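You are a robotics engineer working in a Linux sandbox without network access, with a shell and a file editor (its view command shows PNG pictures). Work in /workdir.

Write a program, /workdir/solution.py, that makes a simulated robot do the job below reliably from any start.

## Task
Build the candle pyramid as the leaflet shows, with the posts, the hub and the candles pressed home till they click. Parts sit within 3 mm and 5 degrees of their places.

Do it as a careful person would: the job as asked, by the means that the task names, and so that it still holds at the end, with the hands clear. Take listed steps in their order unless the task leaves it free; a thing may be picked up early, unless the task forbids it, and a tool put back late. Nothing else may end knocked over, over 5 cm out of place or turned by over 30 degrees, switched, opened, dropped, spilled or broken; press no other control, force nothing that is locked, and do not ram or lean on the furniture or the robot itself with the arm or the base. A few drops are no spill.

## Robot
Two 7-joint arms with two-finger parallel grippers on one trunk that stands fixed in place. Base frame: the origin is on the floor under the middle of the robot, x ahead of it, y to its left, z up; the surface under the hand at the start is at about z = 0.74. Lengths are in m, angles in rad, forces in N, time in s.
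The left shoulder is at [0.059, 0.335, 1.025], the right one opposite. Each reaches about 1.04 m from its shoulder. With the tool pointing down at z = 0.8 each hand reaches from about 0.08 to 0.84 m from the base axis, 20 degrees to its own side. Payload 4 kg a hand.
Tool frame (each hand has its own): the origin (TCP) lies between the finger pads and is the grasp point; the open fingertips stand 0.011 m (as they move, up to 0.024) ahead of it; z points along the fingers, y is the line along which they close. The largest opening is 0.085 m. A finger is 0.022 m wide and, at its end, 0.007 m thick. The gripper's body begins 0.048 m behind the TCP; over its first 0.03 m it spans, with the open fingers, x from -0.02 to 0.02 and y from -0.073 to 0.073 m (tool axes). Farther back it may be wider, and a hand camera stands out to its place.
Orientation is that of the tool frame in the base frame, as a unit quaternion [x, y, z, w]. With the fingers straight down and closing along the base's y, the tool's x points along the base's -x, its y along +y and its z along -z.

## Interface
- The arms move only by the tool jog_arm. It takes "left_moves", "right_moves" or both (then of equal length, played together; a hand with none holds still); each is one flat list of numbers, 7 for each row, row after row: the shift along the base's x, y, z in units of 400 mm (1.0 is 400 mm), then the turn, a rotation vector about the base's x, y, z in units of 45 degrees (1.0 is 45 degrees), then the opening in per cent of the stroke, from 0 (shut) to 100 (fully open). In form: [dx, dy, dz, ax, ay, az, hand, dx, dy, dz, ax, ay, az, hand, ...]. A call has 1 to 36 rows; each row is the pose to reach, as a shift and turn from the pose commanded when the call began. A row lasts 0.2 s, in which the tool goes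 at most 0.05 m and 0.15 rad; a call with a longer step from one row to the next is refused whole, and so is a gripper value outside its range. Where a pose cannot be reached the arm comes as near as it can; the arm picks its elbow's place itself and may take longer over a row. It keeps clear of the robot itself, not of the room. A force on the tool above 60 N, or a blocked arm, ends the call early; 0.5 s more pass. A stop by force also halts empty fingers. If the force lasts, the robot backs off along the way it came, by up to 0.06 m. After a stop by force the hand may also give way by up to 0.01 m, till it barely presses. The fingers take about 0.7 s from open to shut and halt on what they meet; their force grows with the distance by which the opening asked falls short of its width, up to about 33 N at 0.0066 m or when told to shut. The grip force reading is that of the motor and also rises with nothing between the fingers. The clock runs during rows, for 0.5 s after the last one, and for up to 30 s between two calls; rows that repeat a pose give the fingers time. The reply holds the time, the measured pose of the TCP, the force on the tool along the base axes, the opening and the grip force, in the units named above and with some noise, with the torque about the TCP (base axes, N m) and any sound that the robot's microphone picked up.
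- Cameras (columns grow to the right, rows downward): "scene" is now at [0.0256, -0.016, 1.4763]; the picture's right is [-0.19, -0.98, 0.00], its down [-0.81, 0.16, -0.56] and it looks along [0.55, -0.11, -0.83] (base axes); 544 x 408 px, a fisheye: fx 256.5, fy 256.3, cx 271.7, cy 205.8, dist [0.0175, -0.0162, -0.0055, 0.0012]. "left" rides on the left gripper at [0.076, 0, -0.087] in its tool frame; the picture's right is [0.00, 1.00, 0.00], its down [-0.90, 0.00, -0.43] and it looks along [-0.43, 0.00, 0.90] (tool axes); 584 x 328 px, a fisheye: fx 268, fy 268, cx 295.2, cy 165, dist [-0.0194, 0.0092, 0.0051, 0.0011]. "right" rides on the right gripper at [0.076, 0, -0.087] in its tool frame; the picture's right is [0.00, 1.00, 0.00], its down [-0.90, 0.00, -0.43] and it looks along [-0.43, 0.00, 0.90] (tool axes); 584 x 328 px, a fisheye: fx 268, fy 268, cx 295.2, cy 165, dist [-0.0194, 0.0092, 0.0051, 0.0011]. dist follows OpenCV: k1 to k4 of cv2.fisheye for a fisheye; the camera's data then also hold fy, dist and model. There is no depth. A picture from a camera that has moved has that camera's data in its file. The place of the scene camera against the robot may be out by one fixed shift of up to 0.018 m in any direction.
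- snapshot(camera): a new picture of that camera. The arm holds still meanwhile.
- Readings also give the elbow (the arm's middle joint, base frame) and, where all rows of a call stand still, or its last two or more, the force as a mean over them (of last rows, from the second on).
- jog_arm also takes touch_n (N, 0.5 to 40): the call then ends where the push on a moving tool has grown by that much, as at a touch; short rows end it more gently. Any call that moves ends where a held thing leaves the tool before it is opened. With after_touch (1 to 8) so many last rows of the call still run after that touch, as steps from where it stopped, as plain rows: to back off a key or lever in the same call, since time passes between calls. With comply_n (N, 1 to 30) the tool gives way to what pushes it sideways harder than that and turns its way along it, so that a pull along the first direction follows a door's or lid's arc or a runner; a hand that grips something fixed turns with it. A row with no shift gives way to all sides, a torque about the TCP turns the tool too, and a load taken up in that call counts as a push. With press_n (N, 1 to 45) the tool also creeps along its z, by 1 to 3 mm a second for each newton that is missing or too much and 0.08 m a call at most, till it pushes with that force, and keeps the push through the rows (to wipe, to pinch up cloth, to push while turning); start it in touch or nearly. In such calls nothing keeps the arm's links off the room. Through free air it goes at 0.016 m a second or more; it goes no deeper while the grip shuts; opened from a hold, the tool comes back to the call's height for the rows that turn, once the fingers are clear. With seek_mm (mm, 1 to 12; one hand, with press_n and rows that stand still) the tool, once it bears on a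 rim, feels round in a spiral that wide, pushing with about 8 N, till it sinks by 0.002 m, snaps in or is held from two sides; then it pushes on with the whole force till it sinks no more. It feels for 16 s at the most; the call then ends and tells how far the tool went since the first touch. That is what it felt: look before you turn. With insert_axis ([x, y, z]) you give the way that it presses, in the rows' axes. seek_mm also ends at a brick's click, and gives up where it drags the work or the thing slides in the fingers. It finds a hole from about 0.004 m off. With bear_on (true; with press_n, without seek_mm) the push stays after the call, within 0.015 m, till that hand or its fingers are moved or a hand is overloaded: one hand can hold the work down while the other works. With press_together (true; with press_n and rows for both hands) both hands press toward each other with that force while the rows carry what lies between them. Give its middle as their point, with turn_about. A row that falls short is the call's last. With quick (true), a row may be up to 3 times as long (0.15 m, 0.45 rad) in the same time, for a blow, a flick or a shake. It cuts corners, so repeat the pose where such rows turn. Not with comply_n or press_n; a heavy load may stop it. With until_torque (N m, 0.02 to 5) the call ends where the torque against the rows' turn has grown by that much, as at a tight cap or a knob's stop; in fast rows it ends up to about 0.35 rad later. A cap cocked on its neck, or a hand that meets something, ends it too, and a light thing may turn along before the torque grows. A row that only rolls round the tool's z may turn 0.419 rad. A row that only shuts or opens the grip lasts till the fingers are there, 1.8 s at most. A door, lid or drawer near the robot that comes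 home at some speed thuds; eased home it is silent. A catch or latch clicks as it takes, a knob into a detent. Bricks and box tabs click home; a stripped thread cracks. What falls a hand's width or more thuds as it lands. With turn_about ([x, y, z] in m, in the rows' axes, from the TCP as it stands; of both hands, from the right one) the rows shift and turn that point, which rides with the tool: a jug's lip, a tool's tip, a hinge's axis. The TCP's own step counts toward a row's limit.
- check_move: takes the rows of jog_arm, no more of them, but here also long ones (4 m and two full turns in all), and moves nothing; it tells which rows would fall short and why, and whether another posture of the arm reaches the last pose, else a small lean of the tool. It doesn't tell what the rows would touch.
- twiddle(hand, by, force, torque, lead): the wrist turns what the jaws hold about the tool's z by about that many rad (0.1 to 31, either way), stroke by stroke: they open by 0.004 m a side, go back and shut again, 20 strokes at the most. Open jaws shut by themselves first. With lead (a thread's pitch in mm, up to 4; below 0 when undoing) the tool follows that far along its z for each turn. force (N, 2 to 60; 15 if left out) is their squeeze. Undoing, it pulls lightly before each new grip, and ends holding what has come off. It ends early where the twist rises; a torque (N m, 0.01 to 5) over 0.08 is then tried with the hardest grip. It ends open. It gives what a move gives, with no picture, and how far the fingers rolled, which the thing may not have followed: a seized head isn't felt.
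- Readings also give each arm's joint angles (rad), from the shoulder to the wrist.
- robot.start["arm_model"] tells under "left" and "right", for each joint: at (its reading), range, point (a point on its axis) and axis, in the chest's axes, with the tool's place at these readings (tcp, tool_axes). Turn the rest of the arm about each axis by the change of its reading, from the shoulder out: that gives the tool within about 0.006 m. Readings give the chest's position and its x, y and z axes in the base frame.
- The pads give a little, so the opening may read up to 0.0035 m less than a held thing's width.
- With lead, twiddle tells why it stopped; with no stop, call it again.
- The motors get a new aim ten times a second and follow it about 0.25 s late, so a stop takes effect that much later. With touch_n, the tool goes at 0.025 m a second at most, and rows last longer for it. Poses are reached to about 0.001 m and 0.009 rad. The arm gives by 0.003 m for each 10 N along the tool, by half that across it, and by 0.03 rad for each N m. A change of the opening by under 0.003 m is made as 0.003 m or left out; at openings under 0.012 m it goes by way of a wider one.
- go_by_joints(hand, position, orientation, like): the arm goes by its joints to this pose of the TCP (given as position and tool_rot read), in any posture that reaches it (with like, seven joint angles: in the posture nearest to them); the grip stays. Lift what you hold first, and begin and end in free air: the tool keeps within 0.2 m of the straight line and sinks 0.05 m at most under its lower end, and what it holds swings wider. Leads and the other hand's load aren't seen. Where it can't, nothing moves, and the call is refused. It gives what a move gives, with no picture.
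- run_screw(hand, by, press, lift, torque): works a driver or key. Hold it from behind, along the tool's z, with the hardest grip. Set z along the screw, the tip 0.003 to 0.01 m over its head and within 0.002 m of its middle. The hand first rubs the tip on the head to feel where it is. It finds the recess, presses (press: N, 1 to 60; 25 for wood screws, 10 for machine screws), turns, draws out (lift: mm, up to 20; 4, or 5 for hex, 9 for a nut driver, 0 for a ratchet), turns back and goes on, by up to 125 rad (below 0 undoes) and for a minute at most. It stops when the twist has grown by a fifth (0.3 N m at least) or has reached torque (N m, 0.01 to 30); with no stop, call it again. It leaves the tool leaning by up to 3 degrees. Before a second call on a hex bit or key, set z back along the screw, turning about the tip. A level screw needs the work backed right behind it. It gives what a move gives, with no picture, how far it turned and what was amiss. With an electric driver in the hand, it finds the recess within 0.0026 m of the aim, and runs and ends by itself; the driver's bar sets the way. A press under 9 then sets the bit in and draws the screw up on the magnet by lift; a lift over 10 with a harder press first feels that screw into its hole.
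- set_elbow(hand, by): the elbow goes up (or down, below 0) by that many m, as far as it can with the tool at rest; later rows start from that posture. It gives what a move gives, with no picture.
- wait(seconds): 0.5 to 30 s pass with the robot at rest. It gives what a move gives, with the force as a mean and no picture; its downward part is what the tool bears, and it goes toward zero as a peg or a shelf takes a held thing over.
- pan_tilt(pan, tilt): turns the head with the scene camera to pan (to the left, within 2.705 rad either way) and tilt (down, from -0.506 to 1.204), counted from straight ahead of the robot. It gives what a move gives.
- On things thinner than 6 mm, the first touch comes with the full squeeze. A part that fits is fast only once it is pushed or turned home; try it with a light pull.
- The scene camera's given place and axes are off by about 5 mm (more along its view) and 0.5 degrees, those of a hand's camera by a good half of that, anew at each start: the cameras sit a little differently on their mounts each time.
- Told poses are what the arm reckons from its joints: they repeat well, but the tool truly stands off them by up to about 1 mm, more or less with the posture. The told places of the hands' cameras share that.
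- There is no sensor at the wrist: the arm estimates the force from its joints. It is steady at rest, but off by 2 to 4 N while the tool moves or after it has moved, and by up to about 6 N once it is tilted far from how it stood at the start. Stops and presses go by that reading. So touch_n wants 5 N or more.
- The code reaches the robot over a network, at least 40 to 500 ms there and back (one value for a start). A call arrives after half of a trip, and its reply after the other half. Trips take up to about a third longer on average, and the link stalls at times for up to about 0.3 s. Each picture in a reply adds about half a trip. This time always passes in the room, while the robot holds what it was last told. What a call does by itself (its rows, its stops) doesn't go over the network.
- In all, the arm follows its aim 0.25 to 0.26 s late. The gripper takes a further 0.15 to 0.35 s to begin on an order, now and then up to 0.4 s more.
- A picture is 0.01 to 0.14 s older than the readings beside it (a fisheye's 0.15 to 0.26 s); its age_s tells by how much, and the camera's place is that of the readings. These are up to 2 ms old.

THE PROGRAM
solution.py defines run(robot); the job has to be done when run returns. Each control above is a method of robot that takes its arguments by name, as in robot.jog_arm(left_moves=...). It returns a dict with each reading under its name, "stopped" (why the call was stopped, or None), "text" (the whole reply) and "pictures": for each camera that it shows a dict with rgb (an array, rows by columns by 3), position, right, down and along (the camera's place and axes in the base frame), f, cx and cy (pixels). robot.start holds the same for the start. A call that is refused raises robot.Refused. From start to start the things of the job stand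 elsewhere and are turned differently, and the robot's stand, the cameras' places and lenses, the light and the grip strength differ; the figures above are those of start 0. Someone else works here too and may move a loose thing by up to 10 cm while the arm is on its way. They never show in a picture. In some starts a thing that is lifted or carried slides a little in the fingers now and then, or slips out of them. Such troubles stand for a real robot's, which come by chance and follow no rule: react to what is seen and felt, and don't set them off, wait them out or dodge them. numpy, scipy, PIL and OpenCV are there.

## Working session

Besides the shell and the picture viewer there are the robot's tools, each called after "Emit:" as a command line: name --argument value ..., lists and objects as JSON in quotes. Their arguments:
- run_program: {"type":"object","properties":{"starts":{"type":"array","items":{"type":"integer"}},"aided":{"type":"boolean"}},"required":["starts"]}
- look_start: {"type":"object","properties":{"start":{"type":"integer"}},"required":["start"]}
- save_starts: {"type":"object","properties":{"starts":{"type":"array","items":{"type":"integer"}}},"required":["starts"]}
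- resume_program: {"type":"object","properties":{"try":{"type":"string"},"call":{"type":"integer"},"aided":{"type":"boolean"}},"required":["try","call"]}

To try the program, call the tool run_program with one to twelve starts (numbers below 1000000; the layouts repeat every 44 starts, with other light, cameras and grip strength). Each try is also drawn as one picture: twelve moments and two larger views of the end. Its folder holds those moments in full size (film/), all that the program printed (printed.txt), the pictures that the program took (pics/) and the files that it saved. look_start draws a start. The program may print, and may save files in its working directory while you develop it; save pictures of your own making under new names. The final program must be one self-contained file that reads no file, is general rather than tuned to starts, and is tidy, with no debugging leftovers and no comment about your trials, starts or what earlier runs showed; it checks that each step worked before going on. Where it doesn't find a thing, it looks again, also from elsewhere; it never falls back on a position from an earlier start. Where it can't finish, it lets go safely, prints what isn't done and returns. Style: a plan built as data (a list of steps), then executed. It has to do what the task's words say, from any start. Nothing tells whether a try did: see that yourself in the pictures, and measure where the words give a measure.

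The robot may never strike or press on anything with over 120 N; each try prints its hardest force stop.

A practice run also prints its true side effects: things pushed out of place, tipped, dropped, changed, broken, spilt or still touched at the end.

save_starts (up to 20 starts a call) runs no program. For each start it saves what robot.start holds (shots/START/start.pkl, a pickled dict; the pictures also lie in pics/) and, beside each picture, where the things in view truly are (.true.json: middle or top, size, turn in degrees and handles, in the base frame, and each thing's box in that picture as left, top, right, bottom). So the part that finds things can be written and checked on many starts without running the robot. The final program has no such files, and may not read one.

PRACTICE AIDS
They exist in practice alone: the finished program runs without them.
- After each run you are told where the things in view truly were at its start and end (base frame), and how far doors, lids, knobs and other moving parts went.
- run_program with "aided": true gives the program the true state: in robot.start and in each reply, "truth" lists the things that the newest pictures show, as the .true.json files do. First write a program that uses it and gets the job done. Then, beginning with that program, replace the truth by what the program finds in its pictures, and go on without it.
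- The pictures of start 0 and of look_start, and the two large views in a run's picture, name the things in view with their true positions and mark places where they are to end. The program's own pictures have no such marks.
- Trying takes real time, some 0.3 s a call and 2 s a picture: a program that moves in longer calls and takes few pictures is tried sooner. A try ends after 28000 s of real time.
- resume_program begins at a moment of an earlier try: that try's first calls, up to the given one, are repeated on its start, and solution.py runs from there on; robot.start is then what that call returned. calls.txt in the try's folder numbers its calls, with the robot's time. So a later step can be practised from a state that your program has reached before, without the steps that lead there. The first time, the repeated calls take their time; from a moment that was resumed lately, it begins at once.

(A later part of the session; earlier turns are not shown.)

```bash
cd /workdir; awk -F'[][|]' '$2>=1795 && $2<2000' runs/024_start20/notes.txt | grep -v "   mv" | cut -c1-170 | head -70; awk -F'[][|]' '$2>=280 && $2<400' runs/024_start15/notes.txt | grep -v "   mv" | cut -c1-170 | head -50
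```

```text
[1795|1339|290] host base [ 0.3 -0.2  0.3][-0. -0. -2.] sup 0.74 0.48 1256
[1795|1340|290] track spindle [ 0.1 -0.1  0.5][-0.1  0.   1.1] sup 0.72 0.46 1001
[1795|1340|290] CHECK spindle [-0.1 -0.1  0.1][-0.1  0.   0.1] sup 0.71 0.46 993
[1795|1340|290] TRUTH spindle [ 0.2 -0.5 -1.1] yaw -16.00 -15 tilt 0 0.41
[1795|1340|291] CHECK snowman [-0.4 -0.1 -1.4][ 0.4  0.3 -0. ] sup 0.79 0.45 258
[1795|1340|291] TRUTH snowman [-0.9 -0.5 -1.1] yaw -142.00 60 tilt 0 0.41
[1795|1340|291] CHECK tree [ 1.2 -0.3 -1. ][-0.7 -0.3 -0. ] sup 0.66 0.52 403
[1795|1340|291] TRUTH tree [ 0.1  0.1 -0.6] yaw 130.00 45 tilt 0 0.41
[1795|1340|291] CHECK tree [-1.   1.1 -0.8][ 0.8  1.1 -0. ] sup 0.69 0.46 343
[1795|1340|291] TRUTH tree [-1.2  0.8 -0.9] yaw -147.00 120 tilt 0 0.41
[1795|1340|291] CHECK post [-1.1  1.2  1. ][ 1.  -0.6 -0. ] sup 0.85 0.68 246
[1795|1340|291] TRUTH post [-1.2  0.6  0.6] yaw -75.00 18 tilt 0 0.98
[1795|1340|291] CHECK post [-1.2  0.   0.8][ 0.3 -0.1  0. ] sup 0.85 0.68 453
[1795|1340|291] TRUTH post [-1.5 -0.8  0.7] yaw -134.00 -42 tilt 0 0.60
[1795|1340|291] CHECK beam [-0.8 -0.6  0.2][ 0.4 -0.1  0.1] sup 0.72 0.52 471
[1795|1340|291] TRUTH beam [-1.3 -1.1  0. ] yaw 4.00 -177 tilt 0 0.18
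[1795|1341|291] CHECK candle [-0.5 -0.1  0.6][ 0.1 -0.2  0. ] sup 0.88 0.79 214
[1795|1341|291] CHECK candle [-0.3  0.1  1.1][ 0.1 -0.5  0. ] sup 0.79 0.57 285
[1795|1341|291] TRUTH candle [-0.3  0.3  0.4] yaw 112.00 -168 tilt 0 0.18
[1795|1341|291] CHECK candle [-0.1 -0.2 -0.1][-0.5  0.1 -0. ] sup 0.86 0.63 211
[1795|1341|292] PLAN candle 3.15 left [584.2 256.1 807.8][ -75.    29.5 -179.8] [755.6   9.3 831.9][ 117.2   30.2 -180. ] 35.80
[1826|1360|293] examine candle ('[-0.5  1.   2.4][ 0.3  0.4 -0.2]', 0, 0.77, 0.68)
[1826|1360|293] PLAN candle 3.15 left [584.2 256.7 810.2][-75.4  29.9 179.8] [755.6   9.3 831.9][ 117.2   30.2 -180. ] 35.80
[1826|1362|293] elbow 0.11 0.01
[1839|1368|293] pre candle [0.1 0.1 0. ][ 0. -0.  0.] sup 0.92 0.88 70
[1846|1371|293] closed candle 14.00 of 13.80
[1860|1384|294] held candle [-0.7 -0.2  0.2][0.5 0.7 0.1] sup 0.65 0.37 76
[1860|1384|294] DOUBT candle [  5.9 -10.7 -10. ][-12.   -6.4  -0. ] sup 0.74 0.53 75
[1876|1397|294] SECOND candle [-0.2 -0.1 -0.3][1.1 0.8 0. ] sup 0.66 0.37 78
[1890|1407|295] host base [-1.2 -0.5 -0.1][ 0.  0. -0.] sup 0.65 0.44 278
[1893|1410|295] held candle [-0.   0.1  0.1][0.1 0.3 0. ] sup 0.78 0.41 66
[1893|1411|295] host base [ 0.1 -0.1 -0.1][ 0.  0. -0.] sup 0.66 0.44 542
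[1899|1415|295] TOUCH candle (0, 0) [-0.1 -0.2  8.9][-0.2 -0.1  0.1]
[1903|1419|295] held candle [ 0.1  0.1 -0.7][0.2 0.1 0. ] sup 0.67 0.38 66
[1903|1419|295] host base [ 0.   0.2 -0.1][-0.   0.  -0.2] sup 0.71 0.49 278
[1906|1423|295] held candle [-0.3 -0.1  0.5][0.4 0.4 0. ] sup 0.77 0.39 65
[1906|1423|295] host base [ 0.  -0.1  0.1][-0.   0.   0.1] sup 0.70 0.46 540
[1913|1427|295] TOUCH candle (0, 0) [ 0.3 -0.7 10.1][-0.2 -0.3  0.1]
[1917|1432|295] held candle [ 0.3 -0.5 -0.5][-0.2  0.   0. ] sup 0.73 0.38 65
[1917|1432|296] DOUBT candle [  6.1 -10.5  -8.7][-11.6  -6.5  -0.2] sup 0.64 0.47 74
[1932|1445|296] SECOND candle [ 0.4 -0.9 -0.5][-2.8 -1.2 -0. ] sup 0.77 0.36 69
[1946|1455|296] host base [ 0.  -0.2 -0. ][ 0. -0. -0.] sup 0.71 0.48 278
[1949|1459|296] held candle [-0.7  0.8  0.8][1.2 0.6 0. ] sup 0.70 0.40 68
[1949|1459|297] host base [0.  0.2 0. ][ 0.  0. -0.] sup 0.70 0.47 529
[1955|1463|297] TOUCH candle (0, 0) [-0.1 -0.4  8.4][ 0.  -0.3  0.1]
[1959|1468|297] held candle [ 0.8 -0.7 -0.7][-0.4 -0.2 -0. ] sup 0.72 0.34 73
[1959|1468|297] host base [ 0.1 -0.1  0. ][ 0.  -0.  -0.1] sup 0.71 0.46 286
[1963|1471|297] held candle [ 0.1 -0.3 -0.1][0.3 0.2 0. ] sup 0.71 0.36 72
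[1963|1471|297] host base [-0. -0. -0.][0. 0. 0.] sup 0.70 0.46 535
[1969|1476|297] TOUCH candle (1.8, 0) [-0.2 -0.9  6.5][-0.6 -0.6  0.1]
[1973|1481|297] held candle [-0.2 -0.2 -0.4][0.  0.2 0. ] sup 0.74 0.38 71
[1973|1481|298] host base [-0.3  0.5 -0.1][ 0.  -0.   0.3] sup 0.73 0.48 283
[1976|1484|298] held candle [ 0.1 -0.7 -0.1][-0.1 -0.   0. ] sup 0.79 0.41 69
[1976|1484|298] host base [ 0. -0.  0.][ 0. -0.  0.] sup 0.72 0.47 538
[1983|1490|298] TOUCH candle (-1.8, 0) [ 0.5 -1.6  0.2][-0.1  0.1  0.3]
[1985|1492|298] press 12 -0.30 0
[1987|1495|298] press 17 -1.39 1
[298|240|61] examine spindle ('[ 0.9  1.  -1.1][-0.1 -0.1 10.8]', 0, 0.57, 0.3)
[298|240|61] TRUTH spindle [-0.8 -0.3 -0.1] yaw -53.00 21 tilt 0 0.07
[298|241|61] PLAN spindle 6.76 left [946.1 250.4 914.4][156.1  45.1 180. ] [701.3  22.  922.1][ 100.2   45.  -179.9] 29.60
[308|246|61] pre spindle [-0.6  0.4  0. ][0.1 0.1 0. ] sup 0.58 0.35 413
[308|246|61] TRUTH spindle [-0.3 -0.4 -0.1] yaw -53.00 21 tilt 0 0.11
[313|249|61] closed spindle 7.50 of 7.60
[323|258|62] held spindle [ 0.2 -0.1  0.6][ 0.   0.1 -0.1] sup 0.58 0.37 354
[323|258|62] TRUTH spindle [-0.4 -0.3  0.4] yaw -109.00 -35 tilt 0 0.31
[323|258|63] host base [-0.7 -0.1  0. ][-0. -0.  0.] sup 0.73 0.61 125
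[326|261|63] held spindle [-0.3  0.5 -0.7][-0.   0.1  0. ] sup 0.56 0.38 357
[326|262|63] TRUTH spindle [-0.  -1.3  0.2] yaw -109.00 -35 tilt 0 0.34
[326|262|63] host base [-1.4 -0.   0. ][-0.   0.   0.3] sup 0.66 0.55 322
[331|266|63] TOUCH spindle (0, 0) [ 1.   1.8 12.8][ 0.3 -0.1  0.1]
[335|270|63] held spindle [ 0.3 -0.9 -0.8][-0.3 -0.1  0. ] sup 0.56 0.37 352
[335|270|63] TRUTH spindle [-0.3 -0.4  1.7] yaw -108.00 -34 tilt 0 0.65
[335|270|63] host base [ 1.   1.1 -0.1][ 0.  -0.  -0.1] sup 0.69 0.58 120
[338|273|63] held spindle [-0.   1.2  1.2][ 0.6  0.1 -0.1] sup 0.58 0.39 350
[338|273|64] TRUTH spindle [-0.3 -0.4 -0.1] yaw -109.00 -35 tilt 0 0.31
[338|273|64] host base [ 0.4 -0.7 -0.1][-0.  -0.  -0.3] sup 0.71 0.61 319
[342|277|64] TOUCH spindle (0, 0) [ 0.1  0.7 13.2][ 0.1 -0.2 -0. ]
[346|280|64] held spindle [-0.2 -0.9 -1. ][-0.2  0.  -0. ] sup 0.57 0.36 350
[346|281|64] DOUBT spindle [ 0.  -0.2 -0.2][ 0.  0. -0.] sup 0.58 0.36 350
[370|303|67] SECOND spindle [-0.  0.  0.][ 0.4  0.1 -0. ] sup 0.58 0.36 353
[378|308|67] TRUTH spindle [-0.8  0.5  0.7] yaw -109.00 -35 tilt 0 0.17
[378|308|67] host base [-0.3  0.8 -0. ][-0.  -0.   0.1] sup 0.75 0.58 123
[380|311|67] held spindle [0.1 1.6 1.1][ 0.4 -0.1  0.1] sup 0.56 0.39 351
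[380|311|67] TRUTH spindle [-0.2  0.4  0.2] yaw -109.00 -35 tilt 0 0.61
[380|311|67] host base [ 0.2 -0.4 -0.1][-0.  -0.   0.1] sup 0.75 0.63 321
[386|315|67] TOUCH spindle (0, 0) [-0.  -0.5 14.4][-0.2  0.1  0. ]
[389|318|67] held spindle [-0.1 -1.5 -1.1][-0.6 -0.   0.1] sup 0.59 0.37 350
[389|319|68] TRUTH spindle [-0.3  0.   1.2] yaw -108.00 -35 tilt 0 0.47
[389|319|68] host base [-0.1 -0.1 -0. ][-0.  -0.   0.1] sup 0.73 0.59 125
[392|323|68] held spindle [0.4 0.7 0.1][ 0.3 -0.  -0. ] sup 0.54 0.38 350
[392|323|68] TRUTH spindle [-0.2 -0.3  0.9] yaw -108.00 -34 tilt 1 0.55
[392|323|68] host base [ 0.1 -0.1 -0.1][-0. -0. -0.] sup 0.76 0.63 320
[398|328|68] TOUCH spindle (1.8, 0) [ 0.2  0.6 -0.3][-0.1  0.  -0.1]
```

```bash
cd /workdir/dev; wc -l src/*; cat src/50_hand.py
```

```text
   112 src/10_frames.py
    40 src/15_dev.py
   158 src/20_shapes.py
    99 src/25_parts.py
    41 src/26_kinds.py
    36 src/27_gripper.py
    57 src/29_colours.py
    52 src/30_view.py
   170 src/40_fit.py
   157 src/50_hand.py
    91 src/60_room.py
   192 src/65_find.py
   198 src/70_scene.py
   265 src/75_grips.py
   420 src/80_work.py
   207 src/90_plan.py
  2295 total
# ---------------------------------------------------------------- arms

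UPPER_ARM, FOREARM, WRIST_TO_TCP, FULL_REACH = 0.42, 0.314, 0.3095, 0.72
SHOULDER = np.array([0.059, 0.335, 0])     # the left one, from the chest
CAMERA_IN_TOOL = frame((0.075, 0, -0.086), (-0.349, -0.349, 1.542))


def wrist_of(pose):
    return pose[:3, 3] - pose[:3, 2] * WRIST_TO_TCP


def line(start, end, step=0.04, turn_step=0.12, winding=0):
    """Poses from start to end; the tool's heading makes so many extra full turns on the way."""
    def split(pose):
        tilt = np.cross(-UP, pose[:3, 2])
        tilt = unit(tilt) * np.arctan2(norm(tilt), -pose[2, 2])
        return tilt, heading(frame(rotvec=-tilt) @ pose @ spin(np.pi, 1))
    (tilt0, yaw0), (tilt1, yaw1) = split(start), split(end)
    shift, yaw = end[:3, 3] - start[:3, 3], wrap(yaw1 - yaw0) + 2 * np.pi * winding
    count = int(np.ceil(max(norm(shift) / step, (abs(yaw) + norm(tilt1 - tilt0)) / turn_step, 1)))
    return [frame(start[:3, 3] + shift * t, tilt0 + (tilt1 - tilt0) * t) @ tool_down(yaw0 + yaw * t)
            for t in np.arange(1, count + 1) / count]


class Hand:
    """One arm with its gripper and its camera."""

    def __init__(self, robot, side):
        self.robot, self.side = robot, side
        self.sign = 1 if side == "left" else -1
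        self.shoulder = robot.start["chest position"] + SHOULDER * (1, self.sign, 1)
        self.home = placed(tool_down(self.sign * 60 * DEG), (0.36, self.sign * 0.56, 1.1))
        self.mount_error = np.eye(4)
        self.grip = FULL_OPENING
        self.load = None
        self.clicks = 0
        self.stuck = False      # a joint has come to its end
        self.read(robot.start)

    def read(self, reply):
        def mine(name):
            return np.array(reply[f"{self.side}_{name}"])
        self.pose = frame(mine("position"), Rotation.from_quat(mine("tool_rot")).as_rotvec())
        self.opening, self.force = float(mine("opening")), mine("ft_force")
        self.joints, self.elbow = mine("joint angles"), mine("elbow")
        self.roll = np.pi - self.sign * self.joints[6]
        heard = reply["text"].partition("heard")[2]
        self.clicks += "snap" in heard or "click" in heard
        return reply

    def fingers(self):
        return Body("fingers", finger_shape(round(self.opening / MM)), self.pose)

    def limbs(self):
        wrist = wrist_of(self.pose)
        toward = Rotation.align_vectors([self.elbow - wrist], [UP])[0].as_rotvec()
        return [self.fingers(), Body("wrist", wrist_shape(), self.pose), Body("arm", forearm_shape(), frame(wrist, toward))]

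    def imagined(self, pose, opening, load=None):
        """This hand as it would be at another pose."""
        ghost = copy.copy(self)
        ghost.pose, ghost.roll, ghost.load = pose, self.posture(pose)[3], load
        ghost.grip = ghost.opening = opening
        return ghost

    def rows(self, poses):
        return [float(number) for pose in poses
                for number in (*(pose[:3, 3] - self.pose[:3, 3]) / 0.4, *turn_between(self.pose, pose) / (45 * DEG),
                               np.clip(100 * self.grip / FULL_OPENING, 0, 100))]

    def call(self, control, **arguments):
        try:
            return self.read(control(**arguments))
        except self.robot.Refused as refusal:
            raise Trouble(f"the {self.side} arm refused: {refusal}") from None

    def play(self, poses, **options):
        reply = self.call(self.robot.jog_arm, **{f"{self.side}_moves": self.rows(poses)}, **options)
        dev_move(self, poses, options, reply)  #DEV
        return reply

    def follow(self, poses, **options):
        """Goes through the poses and comes to rest at the last."""
        poses = list(poses) + [poses[-1]] * 2
        while poses:
            some, poses = poses[:24], poses[24:]
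            stopped = self.play(some, **options)["stopped"]
            distance, angle = gap(self.pose, some[-1])
            if stopped or distance > 6 * MM or angle > 2.5 * DEG:
                self.stuck = not stopped
                raise Trouble(f"the {self.side} hand did not get there ({stopped or 'out of reach'})")

    def glide(self, pose, step=0.02, **options):
        self.follow(line(self.pose, pose, step), **options)

        self.grip = opening
        self.play([self.pose] * 2)

    def straighten(self):
        """Rises and goes home, into the posture that the reach is reckoned for."""
        self.play(line(self.pose, placed(self.pose, (*self.pose[:2, 3], 1.13)), 0.03))
        like = [-0.64, 0.2, 0, 1.4, 0, 1.5, self.sign * (np.pi - self.posture(self.home)[3])]
        self.call(self.robot.go_by_joints, hand=self.side, position=(self.home[:3, 3] + UP * 0.03).tolist(),
                  orientation=Rotation.from_matrix(self.home[:3, :3]).as_quat().tolist(), like=like)

    def raise_elbow(self):
        sag = self.posture(self.pose)[1][2] - self.elbow[2]
        if sag > 0.02:
            self.call(self.robot.set_elbow, hand=self.side, by=float(sag))
            note("elbow", sag, self.posture(self.pose)[1][2] - self.elbow[2])  #DEV

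    def look(self):
        reply = self.robot.snapshot(camera=self.side)
        DEV["truth"] = reply.get("truth")  #DEV
        picture = reply["pictures"][self.side]
        view = View(picture, self, [self.fingers()])
        dev_view(view, picture)  #DEV
        return view

    def posture(self, pose):
        """With the elbow up: the arm's stretch, the elbow, the wrist's bend and its roll (0 to a full turn)."""
        wrist = wrist_of(pose)
        stretch, way = norm(wrist - self.shoulder), unit(wrist - self.shoulder)
        cosine = np.clip((UPPER_ARM ** 2 + stretch ** 2 - FOREARM ** 2) / (2 * UPPER_ARM * stretch), -1, 1)
        elbow = self.shoulder + UPPER_ARM * (cosine * way + np.sqrt(1 - cosine ** 2) * unit(UP - way * way[2]))
        x, y, z = unit(wrist - elbow) @ pose[:3, :3]
        return stretch, elbow, np.arccos(z), np.arctan2(-y, -x) % (2 * np.pi)

    def strain(self, pose):
        """How near a pose is to the arm's limits; 1 or more is out of reach."""
        stretch, _, bend, roll = self.posture(pose)
        ahead = wrist_of(pose)[0] - self.shoulder[0]
        margins = ((FULL_REACH - stretch) / 0.08, (stretch - 0.31) / 0.06, (ahead - 0.05) / 0.1,
                   (1.98 - bend) / 0.25, (bend - 0.3) / 0.3, (min(roll, 2 * np.pi - roll) - 0.4) / 0.5)
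        return max(1 - min(margins), 0)

    def effort(self, pose, *others):
        """A cost for working at a pose and at others close by."""
        strain = self.strain(pose) if pose[2, 2] < -0.25 else 1
        strain = max(strain, *map(self.strain, others)) if strain < 1 else 1
        if strain >= 1:
            return np.inf
        return (4 * strain ** 2 + 0.5 * np.arccos(np.clip(-pose[2, 2], -1, 1)) + norm(pose[:2, 3] - self.shoulder[:2])
                + 0.1 * abs(self.posture(pose)[3] - np.pi))

    def reaches(self, pose):
        stretch, _, bend, _ = self.posture(pose)
        return 0.29 < stretch < FULL_REACH + 8 * MM and 0.22 < bend < 2.02

    def can_follow(self, poses):
        """Whether the arm reaches the poses without winding its wrist to the stop."""
        rolls = np.unwrap([self.roll] + [self.posture(pose)[3] for pose in [self.pose] + poses])[1:]
        wound = np.abs(rolls - np.pi)
        return wound.max() < max(np.pi - 0.3, wound[0] + 0.05) and wound[-1] < np.pi and all(map(self.reaches, poses))
```

```bash
cd /workdir/dev; cat src/70_scene.py src/75_grips.py
```

```text
# ---------------------------------------------------------------- the workplace

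OVER_ALL = 1.07     # at this height the hands pass over everything
# Where the left hand stands for pictures of the whole mat: x, y, yaw, pitch.  The right hand mirrors it.
SURVEY = [(0.40, 0.40, 35, 10), (0.58, 0.22, 30, 20), (0.56, 0.05, 90, 5), (0.56, 0.33, 90, 0),
          (0.60, 0.30, 180, -5), (0.42, 0.20, 180, 0), (0.56, 0.44, 270, 0), (0.56, 0.12, 270, 0)]
NEAR_LOOK, WIDE_LOOK = (0.2, 0.04), (0.3, 0.16)     # the camera's distance and the radius searched
MOUNT_PLAY = np.array([3 * MM] * 3 + [0.3 * DEG] * 3)


def aimed_at(point, yaw, pitch, distance):
    """The tool pose whose camera looks at a point."""
    tool = tool_down(yaw, pitch)
    camera = tool @ CAMERA_IN_TOOL
    return placed(tool, point - camera[:3, 2] * distance - camera[:3, 3])


class Scene:
    """The two hands, and all that is known about the things on the mat."""

    def __init__(self, robot):
        self.hands = [Hand(robot, "left"), Hand(robot, "right")]
        self.bodies = []
        self.table = None
        self.floor = OVER_ALL - 0.05
        self.surveys = 0
        self.base_turn = 0.0    # how far the hands have turned the base
        DEV["scene"] = self  #DEV

    def named(self, name):
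        return [body for body in self.bodies if body.name == name]

    @property
    def base(self):
        return self.named("base")[0]

    def without(self, *some):
        return [body for body in self.bodies if body not in some]

    def other(self, hand):
        return self.hands[hand is self.hands[0]]

    def nearer(self, body):
        return min(self.hands, key=lambda hand: norm(body.middle - hand.shoulder))

    def room(self, hand):
        other = self.other(hand)
        return Room(self.without(hand.load) + (other.limbs() if other.load else other.limbs()[1:2]), self.floor)

    def travel(self, hand, pose):
        way = self.room(hand).route(hand, pose)
        if way is None:
            raise Trouble(f"there is no free way for the {hand.side} hand")
        hand.follow(way)

    def park(self, hand):
        if hand.stuck:
            self.unwind(hand)
        if gap(hand.pose, hand.home)[0] > 0.04:
            self.travel(hand, hand.home)

    def unwind(self, hand):
        """Brings an arm back to its usual posture."""
        with suppress(Trouble):
            self.travel(hand, placed(hand.pose, hand.home[:3, 3]))
        hand.stuck = False
        if hand.pose[2, 3] > OVER_ALL - 0.03:
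            hand.straighten()

    def use(self, hand):
        """Clears the air over the table for one hand, unless the other holds something there."""
        if self.other(hand).load is None:
            self.park(self.other(hand))
        if hand.load is None:
            if hand.stuck or abs(hand.joints[0]) > 2.2:
                self.unwind(hand)
            hand.raise_elbow()

    def pictures(self, hand, body, count, distance=0.2, point=None, earlier=()):
        """Views of a body from near by, from sides other than those of the earlier views."""
        self.use(hand)
        point, other = body.middle if point is None else point, self.other(hand)
        limbs = other.limbs() if other.load else []
        room, others = self.room(hand), self.without(body, hand.load) + limbs
        targets = carry(body.pose, samples(body.shape)[0][::3])
        poses = [(10 * extra + abs(pitch - 10) / 40, aimed_at(point, yaw * DEG, pitch * DEG, distance + extra))
                 for yaw, pitch, extra in product(range(0, 360, 20), range(-35, 41, 15), (0, 0.04, 0.1))]
        poses = [(cost + hand.strain(pose), pose) for cost, pose in poses
                 if hand.strain(pose) < 0.9 and hand.sign * (wrist_of(pose) - wrist_of(other.pose))[1] > 0.17]
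        views = list(earlier)

        def toil(pose):
            alike = max([(pose @ CAMERA_IN_TOOL)[:3, 2] @ view.pose[:3, 2] for view in views], default=0)
            return 10 * max(alike - 0.7, 0) + gap(hand.pose, pose)[0] + 0.2 * abs(hand.posture(pose)[3] - hand.roll)

        def hindrance(pose):
            if room.leeway(hand, pose) < 0.025:
                return np.inf
            return 3 * (1 - in_sight(targets, carry(pose, CAMERA_IN_TOOL[:3, 3]), others).mean())

        for _ in range(count):
            best = islice(ranked([(cost + toil(pose), pose) for cost, pose in poses], hindrance), 6)
            way = next(filter(None, (room.route(hand, pose) for _, pose in best)), None)
            if way is None:
                raise Trouble(f"the {hand.side} hand cannot get a view of the {body.name}")
            hand.follow(way)
            views.append(hand.look())
            views[-1].carried += limbs
        return views

    def survey(self):
        """Pictures of the whole mat from high above, from other places each time."""
        views = []
        shift, swing = polar(0.06 * min(self.surveys, 1), 2.4 * self.surveys), (0, 35, -35)[self.surveys % 3]
        self.surveys += 1
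        for hand in self.hands:
            self.use(hand)
            hand.grip = FULL_OPENING
            for x, y, yaw, pitch in SURVEY:
                usual = placed(tool_down(hand.sign * yaw * DEG, pitch * DEG), (x, hand.sign * y, OVER_ALL))
                varied = placed(spin(swing * DEG) @ usual, usual[:3, 3] + (*shift, 0))
                if way := self.room(hand).route(hand, varied if hand.strain(varied) < 0.9 else usual):
                    hand.follow(way)
                    views.append(hand.look())
        return views

    def calibrate(self, base, views, reaches):
        """Finds how each camera sits on its hand, from views of the base."""
        for hand in self.hands:
            mine = [view for view in views if view.hand is hand]
            fit({base: freedom(frame(base.pose[:3, 3]), 5, 0.01, 0.01, 5)}, mine, self.bodies, reaches, MOUNT_PLAY)
            note("mount", hand.side, diff(np.eye(4), hand.mount_error), show(base.pose), base.support)  #DEV

    def discover(self):
        """Finds the base, calibrates the cameras on it, and finds the things on the mat."""
        for hand in self.hands:
            hand.straighten()
        views = []
        for _ in range(3):
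            views += self.survey()
            plan = Floorplan(views)
            self.table = plan.table()
            rough = plan.matches(plan.guesses("base", KINDS["base"].rests, self.table), 4)
            if rough:
                self.calibrate(rough[0], views, (10, 6, 3, 2))
                self.locate(views, after_mishap=False)
                if all(len(self.named(name)) == kind.count for name, kind in KINDS.items()):
                    break
        if not self.named("base"):
            raise Trouble("the base is not to be seen")
        self.floor = TABLE_Z
        for hand in self.hands[::-1]:
            views += self.pictures(hand, self.base, 4, 0.21)
        self.calibrate(self.base, views, (4, 2, 2))

    def locate(self, views, after_mishap):
        """Finds all that is not built into the pyramid; what is missed is sought again when the rest is known."""
        built = [body for body in self.bodies if after_mishap and (body.carrier or body.name == "base")]
        plan = Floorplan(views, built)
        for name, kind in list(KINDS.items()) * 2:
            count = kind.count - sum(body.name == name for body in plan.known)
            hints = [body for body in self.named(name) if body not in built]
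            found = plan.identify(name, kind.rests + (kind.falls if after_mishap else []), count, self.table, hints)
            if count and (after_mishap or len(found) < count or min(b.merit for b in found) < 0.85): note("locate", name, count, [(round(float(b.merit), 2), round(lean(b.pose) / DEG)) for b in found])  #DEV
        self.bodies = plan.known

    def search(self):
        """Looks over the whole mat again."""
        self.locate(self.survey(), after_mishap=True)

    def seek(self, body, hand, distance, radius):
        """Looks for a body within a radius of where it was.  Tells whether it is there."""
        kind, centre = KINDS[body.name], body.middle[:2]
        views = self.pictures(hand, body, 3, distance)
        others = [other for other in self.without(body) if not other.rides_on(body)]
        plan = Floorplan(views, others, centre + np.array([[-1], [1]]) * (radius + 2 * kind.shape.radius + 0.02))
        found = plan.identify(body.name, kind.rests + kind.falls, 1, centre + circle(radius + 0.02), [body])
        note("examine", body.name, *[(diff(body.pose, b.pose), round(lean(b.pose) / DEG), round(float(b.support), 2), round(float(b.contrast), 2)) for b in found])  #DEV
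        if not found or (found[0].merit < 0.82 and norm(found[0].middle - body.middle) > 6 * MM):
            return False
        body.pose, body.slack = found[0].pose, found[0].slack
        dev_state("examine " + body.name); dev_truth(body)  #DEV
        return True

    def examine(self, part, hand):
        """Measures a loose part from near by.  If it has gone, looks around there and then over the whole mat."""
        part.witnesses = [hand] if part.lost else part.witnesses + [hand]
        before = part.middle
        if not self.seek(part, hand, *NEAR_LOOK):
            part.witnesses = []
            if not self.seek(part, hand, *WIDE_LOOK):
                self.bodies.remove(part)
                self.search()
            elif not part.lost and norm(part.middle - before) > 0.02:
                self.search()
        part.lost = False


# ---------------------------------------------------------------- ways to hold the parts

# The tool stands at pose in the part's frame, and ends at end in the frame of the place that the part goes to.
Grip = namedtuple("Grip", "pose width cost end")
Hold = namedtuple("Hold", "grips spins")
ROUND = np.arange(24) * 15 * DEG
EITHER_WAY = (0, 12, -12, 24, -24, 36, -36)
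STAND_OFF = 55 * MM     # the hand comes straight at a part from this far
LIFT = 32 * MM          # and lifts it straight by this much
RELEASE = 8 * MM        # the fingers let go by this much


def grips(pinch, width, depths, pitches, yaws=(0,), roll=0, cost=0):
    """Ways to grip a part; the fingertips reach so deep past the point that they pinch."""
    poses = [(frame(np.multiply(pinch, MM)) @ spin(-roll * DEG, 0) @ tool_down(yaw * DEG, pitch * DEG)
              @ frame(UP * (depth * MM - TIP_CLOSED)), cost + 0.25 * (depths[0] - depth) + (pitch / 35) ** 2)
             for depth, pitch, yaw in product(depths, pitches, yaws)]
    return [Grip(pose, width * MM, cost, pose) for pose, cost in poses]


def shallow(pinch, width, depth, pitches):
    """Grips just over a level face; the lowest corners of the fingertips reach so deep under the pinch."""
    return [grips(pinch, width, [(depth - 11 * abs(np.sin(pitch * DEG))) / np.cos(pitch * DEG)], [pitch])[0]
            for pitch in pitches]


def righting(z, width, depths):
    """Slanting grips, which take a round part from its side and let it stand."""
    return grips((0, 0, z), width, depths, (45, -45, 52, -52, 60, -60, 68), cost=4)


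HOLDS = {
    "spindle": Hold(grips((0, 0, 172), 7.6, [20], (0, 15, 30, 45)) + righting(105, 13, [12, 6]), ROUND),
    "snowman": Hold(grips((0, 0, 38), 18, [9], (0, 15, 30, 42)) + righting(20, 23, [5, 3]), ROUND),
    "tree": Hold(grips((0, 0, 21.2), 20.8, [7, 4], (0, 15, 30, 42)) + righting(23, 20.8, [4, 2.5]), ROUND),
    "post": Hold(grips((0, 0, 141), 20, [15], (0, 15, 30, 42)) + righting(140, 20, [4, 2.5, 1]), ROUND),
    "beam": Hold(shallow((0, 0, 6), 26, 4.3, EITHER_WAY + (46, -46, -54, -62)), (0, np.pi)),
    "candle": Hold(grips((0, 0, 58), 13.8, [14, 8, 3], (0, 4, -4, -8, 15, 30, 42)) + righting(52, 13.8, [2, 0, -1.5, -3]), ROUND),
    "hub": Hold(shallow((0, 0, 28), 17.6, 7.8, (0, 12, 24, 36)), ROUND),
    "vane": Hold(grips((11, 0, 6.5), 11.8, [4, 2, 0], EITHER_WAY, (0, 180)), (0,)),
}
# Where a round part that lies on its side is gripped to carry it as it lies: heights and widths.
WAISTS = {"spindle": [(70, 13), (105, 13)], "post": [(85, 16.8), (55, 18.6), (112, 15.3)],
          "candle": [(37, 13.8), (16, 13.8), (54, 13.8)], "snowman": [(17.7, 23)], "tree": [(23, 20.8), (6, 24)]}


def laying(name, some, pitch=0, roll=0):
    """The grips, ending with the part in that attitude on the mat, or as near to it as the fingers allow."""
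    shape, attitude, laid = KINDS[name].shape, spin(pitch * DEG, 1) @ spin(roll * DEG, 0), []
    lowest = carry(attitude, shape.skin)[:, 2].min()
    for grip in some:
        fingers = carry(attitude @ grip.pose, finger_shape(round((grip.width + RELEASE) / MM)).corners)
        drop = max(lowest - fingers[:, 2].min() + 0.7 * MM, 0)
        end = shifted(attitude @ grip.pose, -np.append(carry(attitude, shape.middle)[:2], lowest - drop))
        laid.append(grip._replace(cost=grip.cost + 0.6 * drop / MM, end=end))
    return laid


def vane_holds():
    """Grips which lay a vane flat, or from its back onto its side; then such as only carry it elsewhere."""
    flat, nearly_flat, on_side, on_back = (11, -29.5), (9.5, -34), (-5.6, -77), (0, 167)

    def pinch(x, width, depths, roll, attitude, cost):
        some = grips((x, 0, 5.9), width, depths, (0, 8, -8, 16, -16, 30, -30, 45, -45), (0, 180), roll, cost)
        return laying("vane", some, *attitude)

    by_faces = pinch(12, 11.8, [4, 2, 0, -2], 0, flat, 0) + pinch(-1, 11.8, [4, 2, 0, -2], 0, flat, 1)
    by_edges = pinch(12, 16.7, [4, 2], -45, flat, 4) + pinch(-1, 16.7, [4, 2], -45, flat, 5)
    by_peg = laying("vane", grips((0, 0, -10), 6.8, [3], (37, -37, 44, -44), (90, -90), 180), -7, -88)
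    by_blade = pinch(45, 2, [0, -4], -120, on_side, 7) + pinch(70, 2, [0, -4, -8], -120, on_side, 7)
    return [by_faces + by_edges + by_peg + pinch(16.5, 11.8, [2, 0], -90, nearly_flat, 2),
            by_blade + pinch(12, 11.8, [4, 2, 0], 180, on_back, 7) + pinch(16.5, 11.8, [2, 0], 90, on_back, 8)]


@lru_cache(maxsize=None)
def detours(name):
    """Grips for laying down a part that cannot go straight to its seat, each lot with how the part then lies."""
    if name == "vane":
        return [(some, KINDS[name].rests[0].pose) for some in vane_holds()]
    lots, upright = [], np.eye(4)
    if name not in ("spindle", "post"):
        lots.append((laying(name, HOLDS[name].grips), upright))
    if name in WAISTS:
        some = [grip for (z, width), (sign, yaw) in product(WAISTS[name], ((1, 0), (-1, 180)))
                for grip in grips((0, 0, z), width, [8, 5, 2], sign * np.array([90, 75, 105, 60, 120]), [yaw])]
        lots.append((laying(name, some, ON_SIDE[name][1]), rest(FLAT, *ON_SIDE[name]).pose))
    if name == "beam":
        some = [grip for x in (0, 35, -35) for grip in grips((x, 0, 6), 12, [2], EITHER_WAY, (0, 180), 90, abs(x) / 20)]
        lots.append((laying(name, some, roll=35), upright))
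    if name == "hub":
        some = grips((0, 0, 9), 75.2, [2], [-110, -125], [180]) + grips((0, 0, 9), 75.2, [2], [110, 125])
        lots.append((laying(name, some, 55), upright))
    return lots


# ---------------------------------------------------------------- choosing a move

# The hand takes the part with the tool at grasp (in the part's frame) and brings it from origin to goal.
Move = namedtuple("Move", "cost hand part grasp width opening origin goal")


def backed(pose, distance=STAND_OFF):
    return pose @ frame(-UP * distance)


def pick_cost(room, pose, width):
    """The cost of the room at a grasp, and the opening to come in with."""
    if not np.isfinite(room.crowding(pose, width + 5 * MM)):
        return np.inf, None
    return cheapest([(cost, min(width + extra * MM, FULL_OPENING)) for cost, extra in ((0, 22), (0.4, 14), (1.2, 8), (2.5, 5))],
                    lambda opening: room.worst([backed(pose, back) for back in (0, 0.012, 0.03, 0.05)], opening))


def best_grasp(room, hand, pose, grip, spins):
    """The cost of taking a part at a pose with a grip, and the tool's pose for it."""
    poses = [pose @ spin(angle) @ grip.pose for angle in spins]
    return cheapest([(hand.effort(pose, backed(pose), shifted(pose, UP * LIFT)), pose) for pose in poses],
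                    lambda pose: pick_cost(room, pose, grip.width)[0])


def best_setting(room, hand, poses, width, hover):
    """The cost of the easiest of some tool poses to come down to, and that pose."""
    return cheapest([(hand.effort(pose, shifted(pose, UP * hover)), pose) for pose in poses],
                    lambda pose: room.worst([shifted(pose, UP * hover * k / 3) for k in range(4)], width + RELEASE))


def best_move(scene, parts, hold, goals, hover):
    """The easiest way to bring one of the parts down on one of the goals; None if there is none."""
    whole = Room(scene.bodies, TABLE_Z)
    rooms = {part: Room(scene.without(part), TABLE_Z) for part in parts}
    goal_room = rooms[parts[0]] if len(parts) == 1 else whole

    @lru_cache(maxsize=None)
    def setting(hand, i):
        return best_setting(goal_room, hand, [goal @ hold.grips[i].end for goal in goals], hold.grips[i].width, hover)

    @lru_cache(maxsize=None)
    def taking(hand, i, part):
        return best_grasp(rooms[part], hand, part.pose, hold.grips[i], hold.spins)

    def surcharge(option):
        cost = taking(*option)[0]
        return cost + setting(*option[:2])[0] if np.isfinite(cost) else cost

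    options = [(grip.cost, (hand, i, part))
               for hand, part in product(scene.hands, parts) for i, grip in enumerate(hold.grips)]
    for cost, (hand, i, part) in islice(ranked(options, surcharge), 8):
        start, end, width = taking(hand, i, part)[1], setting(hand, i)[1], hold.grips[i].width
        grasp, opening = inverse(part.pose) @ start, pick_cost(rooms[part], start, width)[1]
        laden = hand.imagined(shifted(start, UP * LIFT), width, Body(part.name, part.shape, inverse(grasp)))
        if (whole.route(hand.imagined(hand.home, opening), backed(start))
                and rooms[part].route(laden, shifted(end, UP * hover))):
            return Move(cost, hand, part, grasp, width, opening, part.pose, end @ inverse(grasp))
    return None


def free_places(scene, parts, lying):
    """A few places on the mat with room for a part, the handiest first, each with the headings that fit."""
    shape, others = parts[0].shape, scene.without(*parts) if len(parts) == 1 else scene.bodies
    cells = MAT_AREA[0] + CELL * np.indices((np.ptp(MAT_AREA, axis=0) / CELL).astype(int)).transpose(1, 2, 0)
    free = np.zeros(cells.shape[:2], np.uint8)
    cv2.fillConvexPoly(free, ((scene.table - MAT_AREA[0]) / CELL).astype(np.int32)[:, ::-1], 1)
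    free = cv2.erode(free, np.ones((11, 11)))
    free[norm(cells - scene.base.middle[:2]) < (SWEEP + 0.03 if parts[0].name == "vane" else 0.1)] = 0
    for body in others:
        taken = ((body.points()[:, :2] - MAT_AREA[0]) / CELL).astype(np.int32)
        cv2.fillConvexPoly(free, cv2.convexHull(taken[:, ::-1].copy()), 0)
    space = cv2.distanceTransform(free, cv2.DIST_L2, 3) * CELL
    places = np.array(list(product(np.arange(0.3, 0.8, 0.02), np.arange(-0.54, 0.55, 0.02))))
    prints = np.array([carry(spin(yaw) @ lying, shape.skin[::5])[:, :2] for yaw in ROUND[::2]])
    under = ((places[:, None, None] + prints - MAT_AREA[0]) / CELL).astype(int)
    room = space[under[..., 0], under[..., 1]].min(2)
    costs = np.where(room.max(1) > 0.012, norm(places - (0.42, 0)) - 8 * np.minimum(room, 0.04).mean(1), np.inf)
    for _ in range(8):
        if np.isfinite(costs.min()):
            best = costs.argmin()
            costs[norm(places - places[best]) < 0.07] = np.inf
            yield [frame((*places[best], TABLE_Z)) @ spin(yaw) for yaw in ROUND[::2][room[best] > 0.012]]


def best_detour(scene, parts, wanted=None):
    """The easiest way to lay one of the parts down on a free place, if possible so that both hands get at it.

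    wanted holds the hands and grips with which it has to be taken from there, where not all will do.
    """
    hold, room = HOLDS[parts[0].name], Room(scene.without(*parts), TABLE_Z)

    def takers(pose):
        pairs = wanted or list(product(scene.hands, hold.grips))
        return sum(any(best_grasp(room, hand, pose, grip, hold.spins)[0] < 4 for user, grip in pairs if user is hand)
                   for hand in scene.hands)

    for some, lying in detours(parts[0].name):
        if any(np.isfinite(best_grasp(Room(scene.without(part), TABLE_Z), hand, part.pose, grip, hold.spins)[0])
               for part, hand, grip in product(parts, scene.hands, some)):
            lying = shifted(lying, -carry(lying, parts[0].shape.middle) * (1, 1, 0))
            places = list(free_places(scene, parts, lying))
            count = lru_cache(None)(lambda i, j: takers(places[i][j] @ lying))
            for least, (i, goals) in product((2, 1), enumerate(places)):
                goals = [goal for j, goal in enumerate(goals) if count(i, j) >= least]
                if move := goals and best_move(scene, parts, Hold(some, hold.spins), goals, LIFT):
                    return move
    return None


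def ridges(part):
    """Points on top of a lying part on which a fingertip can bear."""
    if part.name in WAISTS and lean(part.pose) > 45 * DEG:
        return [carry(part.pose, UP * z * MM) + UP * width / 2 * MM for z, width in WAISTS[part.name]]
    points = part.points()
    top = points[points[:, 2] > points[:, 2].max() - 4 * MM]
    return [top[norm(top - top.mean(0)).argmin()]]


def best_drag(scene, part):
    """The hand, the tool's pose and the stroke that draw a part farthest into the open; None if there are none.

    A round part rolls half as far as the fingertips go, so these begin as far behind its ridge as they can.
    """
    room, points, options = Room(scene.without(part), TABLE_Z), part.points(), []
    for yaw, behind in product(ROUND, np.array([19, 13, 9, 6, 4.5]) * MM):
        way = np.append(polar(1.0, yaw), 0)
        space = np.mean([room.tree.query(points + way * behind * share)[0].clip(0, 0.025) for share in (0, 0.5, 1)])
        space -= room.tree.query(points)[0].clip(0, 0.025).mean()
        for ridge, roll, flip in product(ridges(part), (4, -4, 20, -20, 35, -35), (0, np.pi)):
            pose = placed(spin(yaw) @ spin(roll * DEG, 0) @ tool_down(flip), ridge + way * (11 * MM - behind))
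            touch, stroke = pose @ frame((0, 7 * MM * np.sign(pose[2, 1]), -TIP_CLOSED)), 2 * way * (behind - 1.5 * MM)
            options += [(hand.effort(touch, shifted(touch, stroke + UP * LIFT)) - 2 * space / MM, (hand, touch, stroke))
                        for hand in scene.hands if space > 0]
    return cheapest(options, lambda option: room.worst([option[1], shifted(*option[1:])], 0))[1]


def swung(rotor, angle):
    """The motion of a rotor's turn."""
    return rotor.pose @ spin(angle) @ inverse(rotor.pose)


def best_turn(scene, rotor, angle):
    """The easiest way to turn the spindle, the hub by itself or a vane, or the base by the beam; else None."""
    handles = [body for body in scene.named("vane") + scene.named("beam") if body.carrier is rotor]
    rooms = {handle: Room(scene.without(handle), TABLE_Z) for handle in handles + [rotor] * (rotor.name in ROTORS)}
    still = Room([body for body in scene.without(rotor) if not body.rides_on(rotor)], TABLE_Z)
    swings = [swung(rotor, part) for part in np.linspace(0, angle, 7)]
    options = []
    for hand, handle in product(scene.hands, rooms):
        for grip, twist in product(*HOLDS[handle.name]):
            start = handle.pose @ spin(twist) @ grip.pose
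            if hand.strain(start) < 1:
                arc = [swing @ start for swing in swings]
                if np.ptp([hand.posture(pose)[3] for pose in arc]) < np.pi:
                    cost = grip.cost + hand.effort(*arc, backed(arc[0]), backed(arc[-1]))
                    options.append((cost, (hand, handle, start, grip.width)))

    def crowding(option):
        _, handle, start, width = option
        return max(pick_cost(rooms[handle], start, width)[0], still.worst([swing @ start for swing in swings], width))

    cost, best = cheapest(options, crowding)
    if best is None:
        return None
    hand, handle, start, width = best
    return Move(cost, hand, handle, inverse(handle.pose) @ start, width, pick_cost(rooms[handle], start, width)[1],
                handle.pose, swings[-1] @ handle.pose)
```

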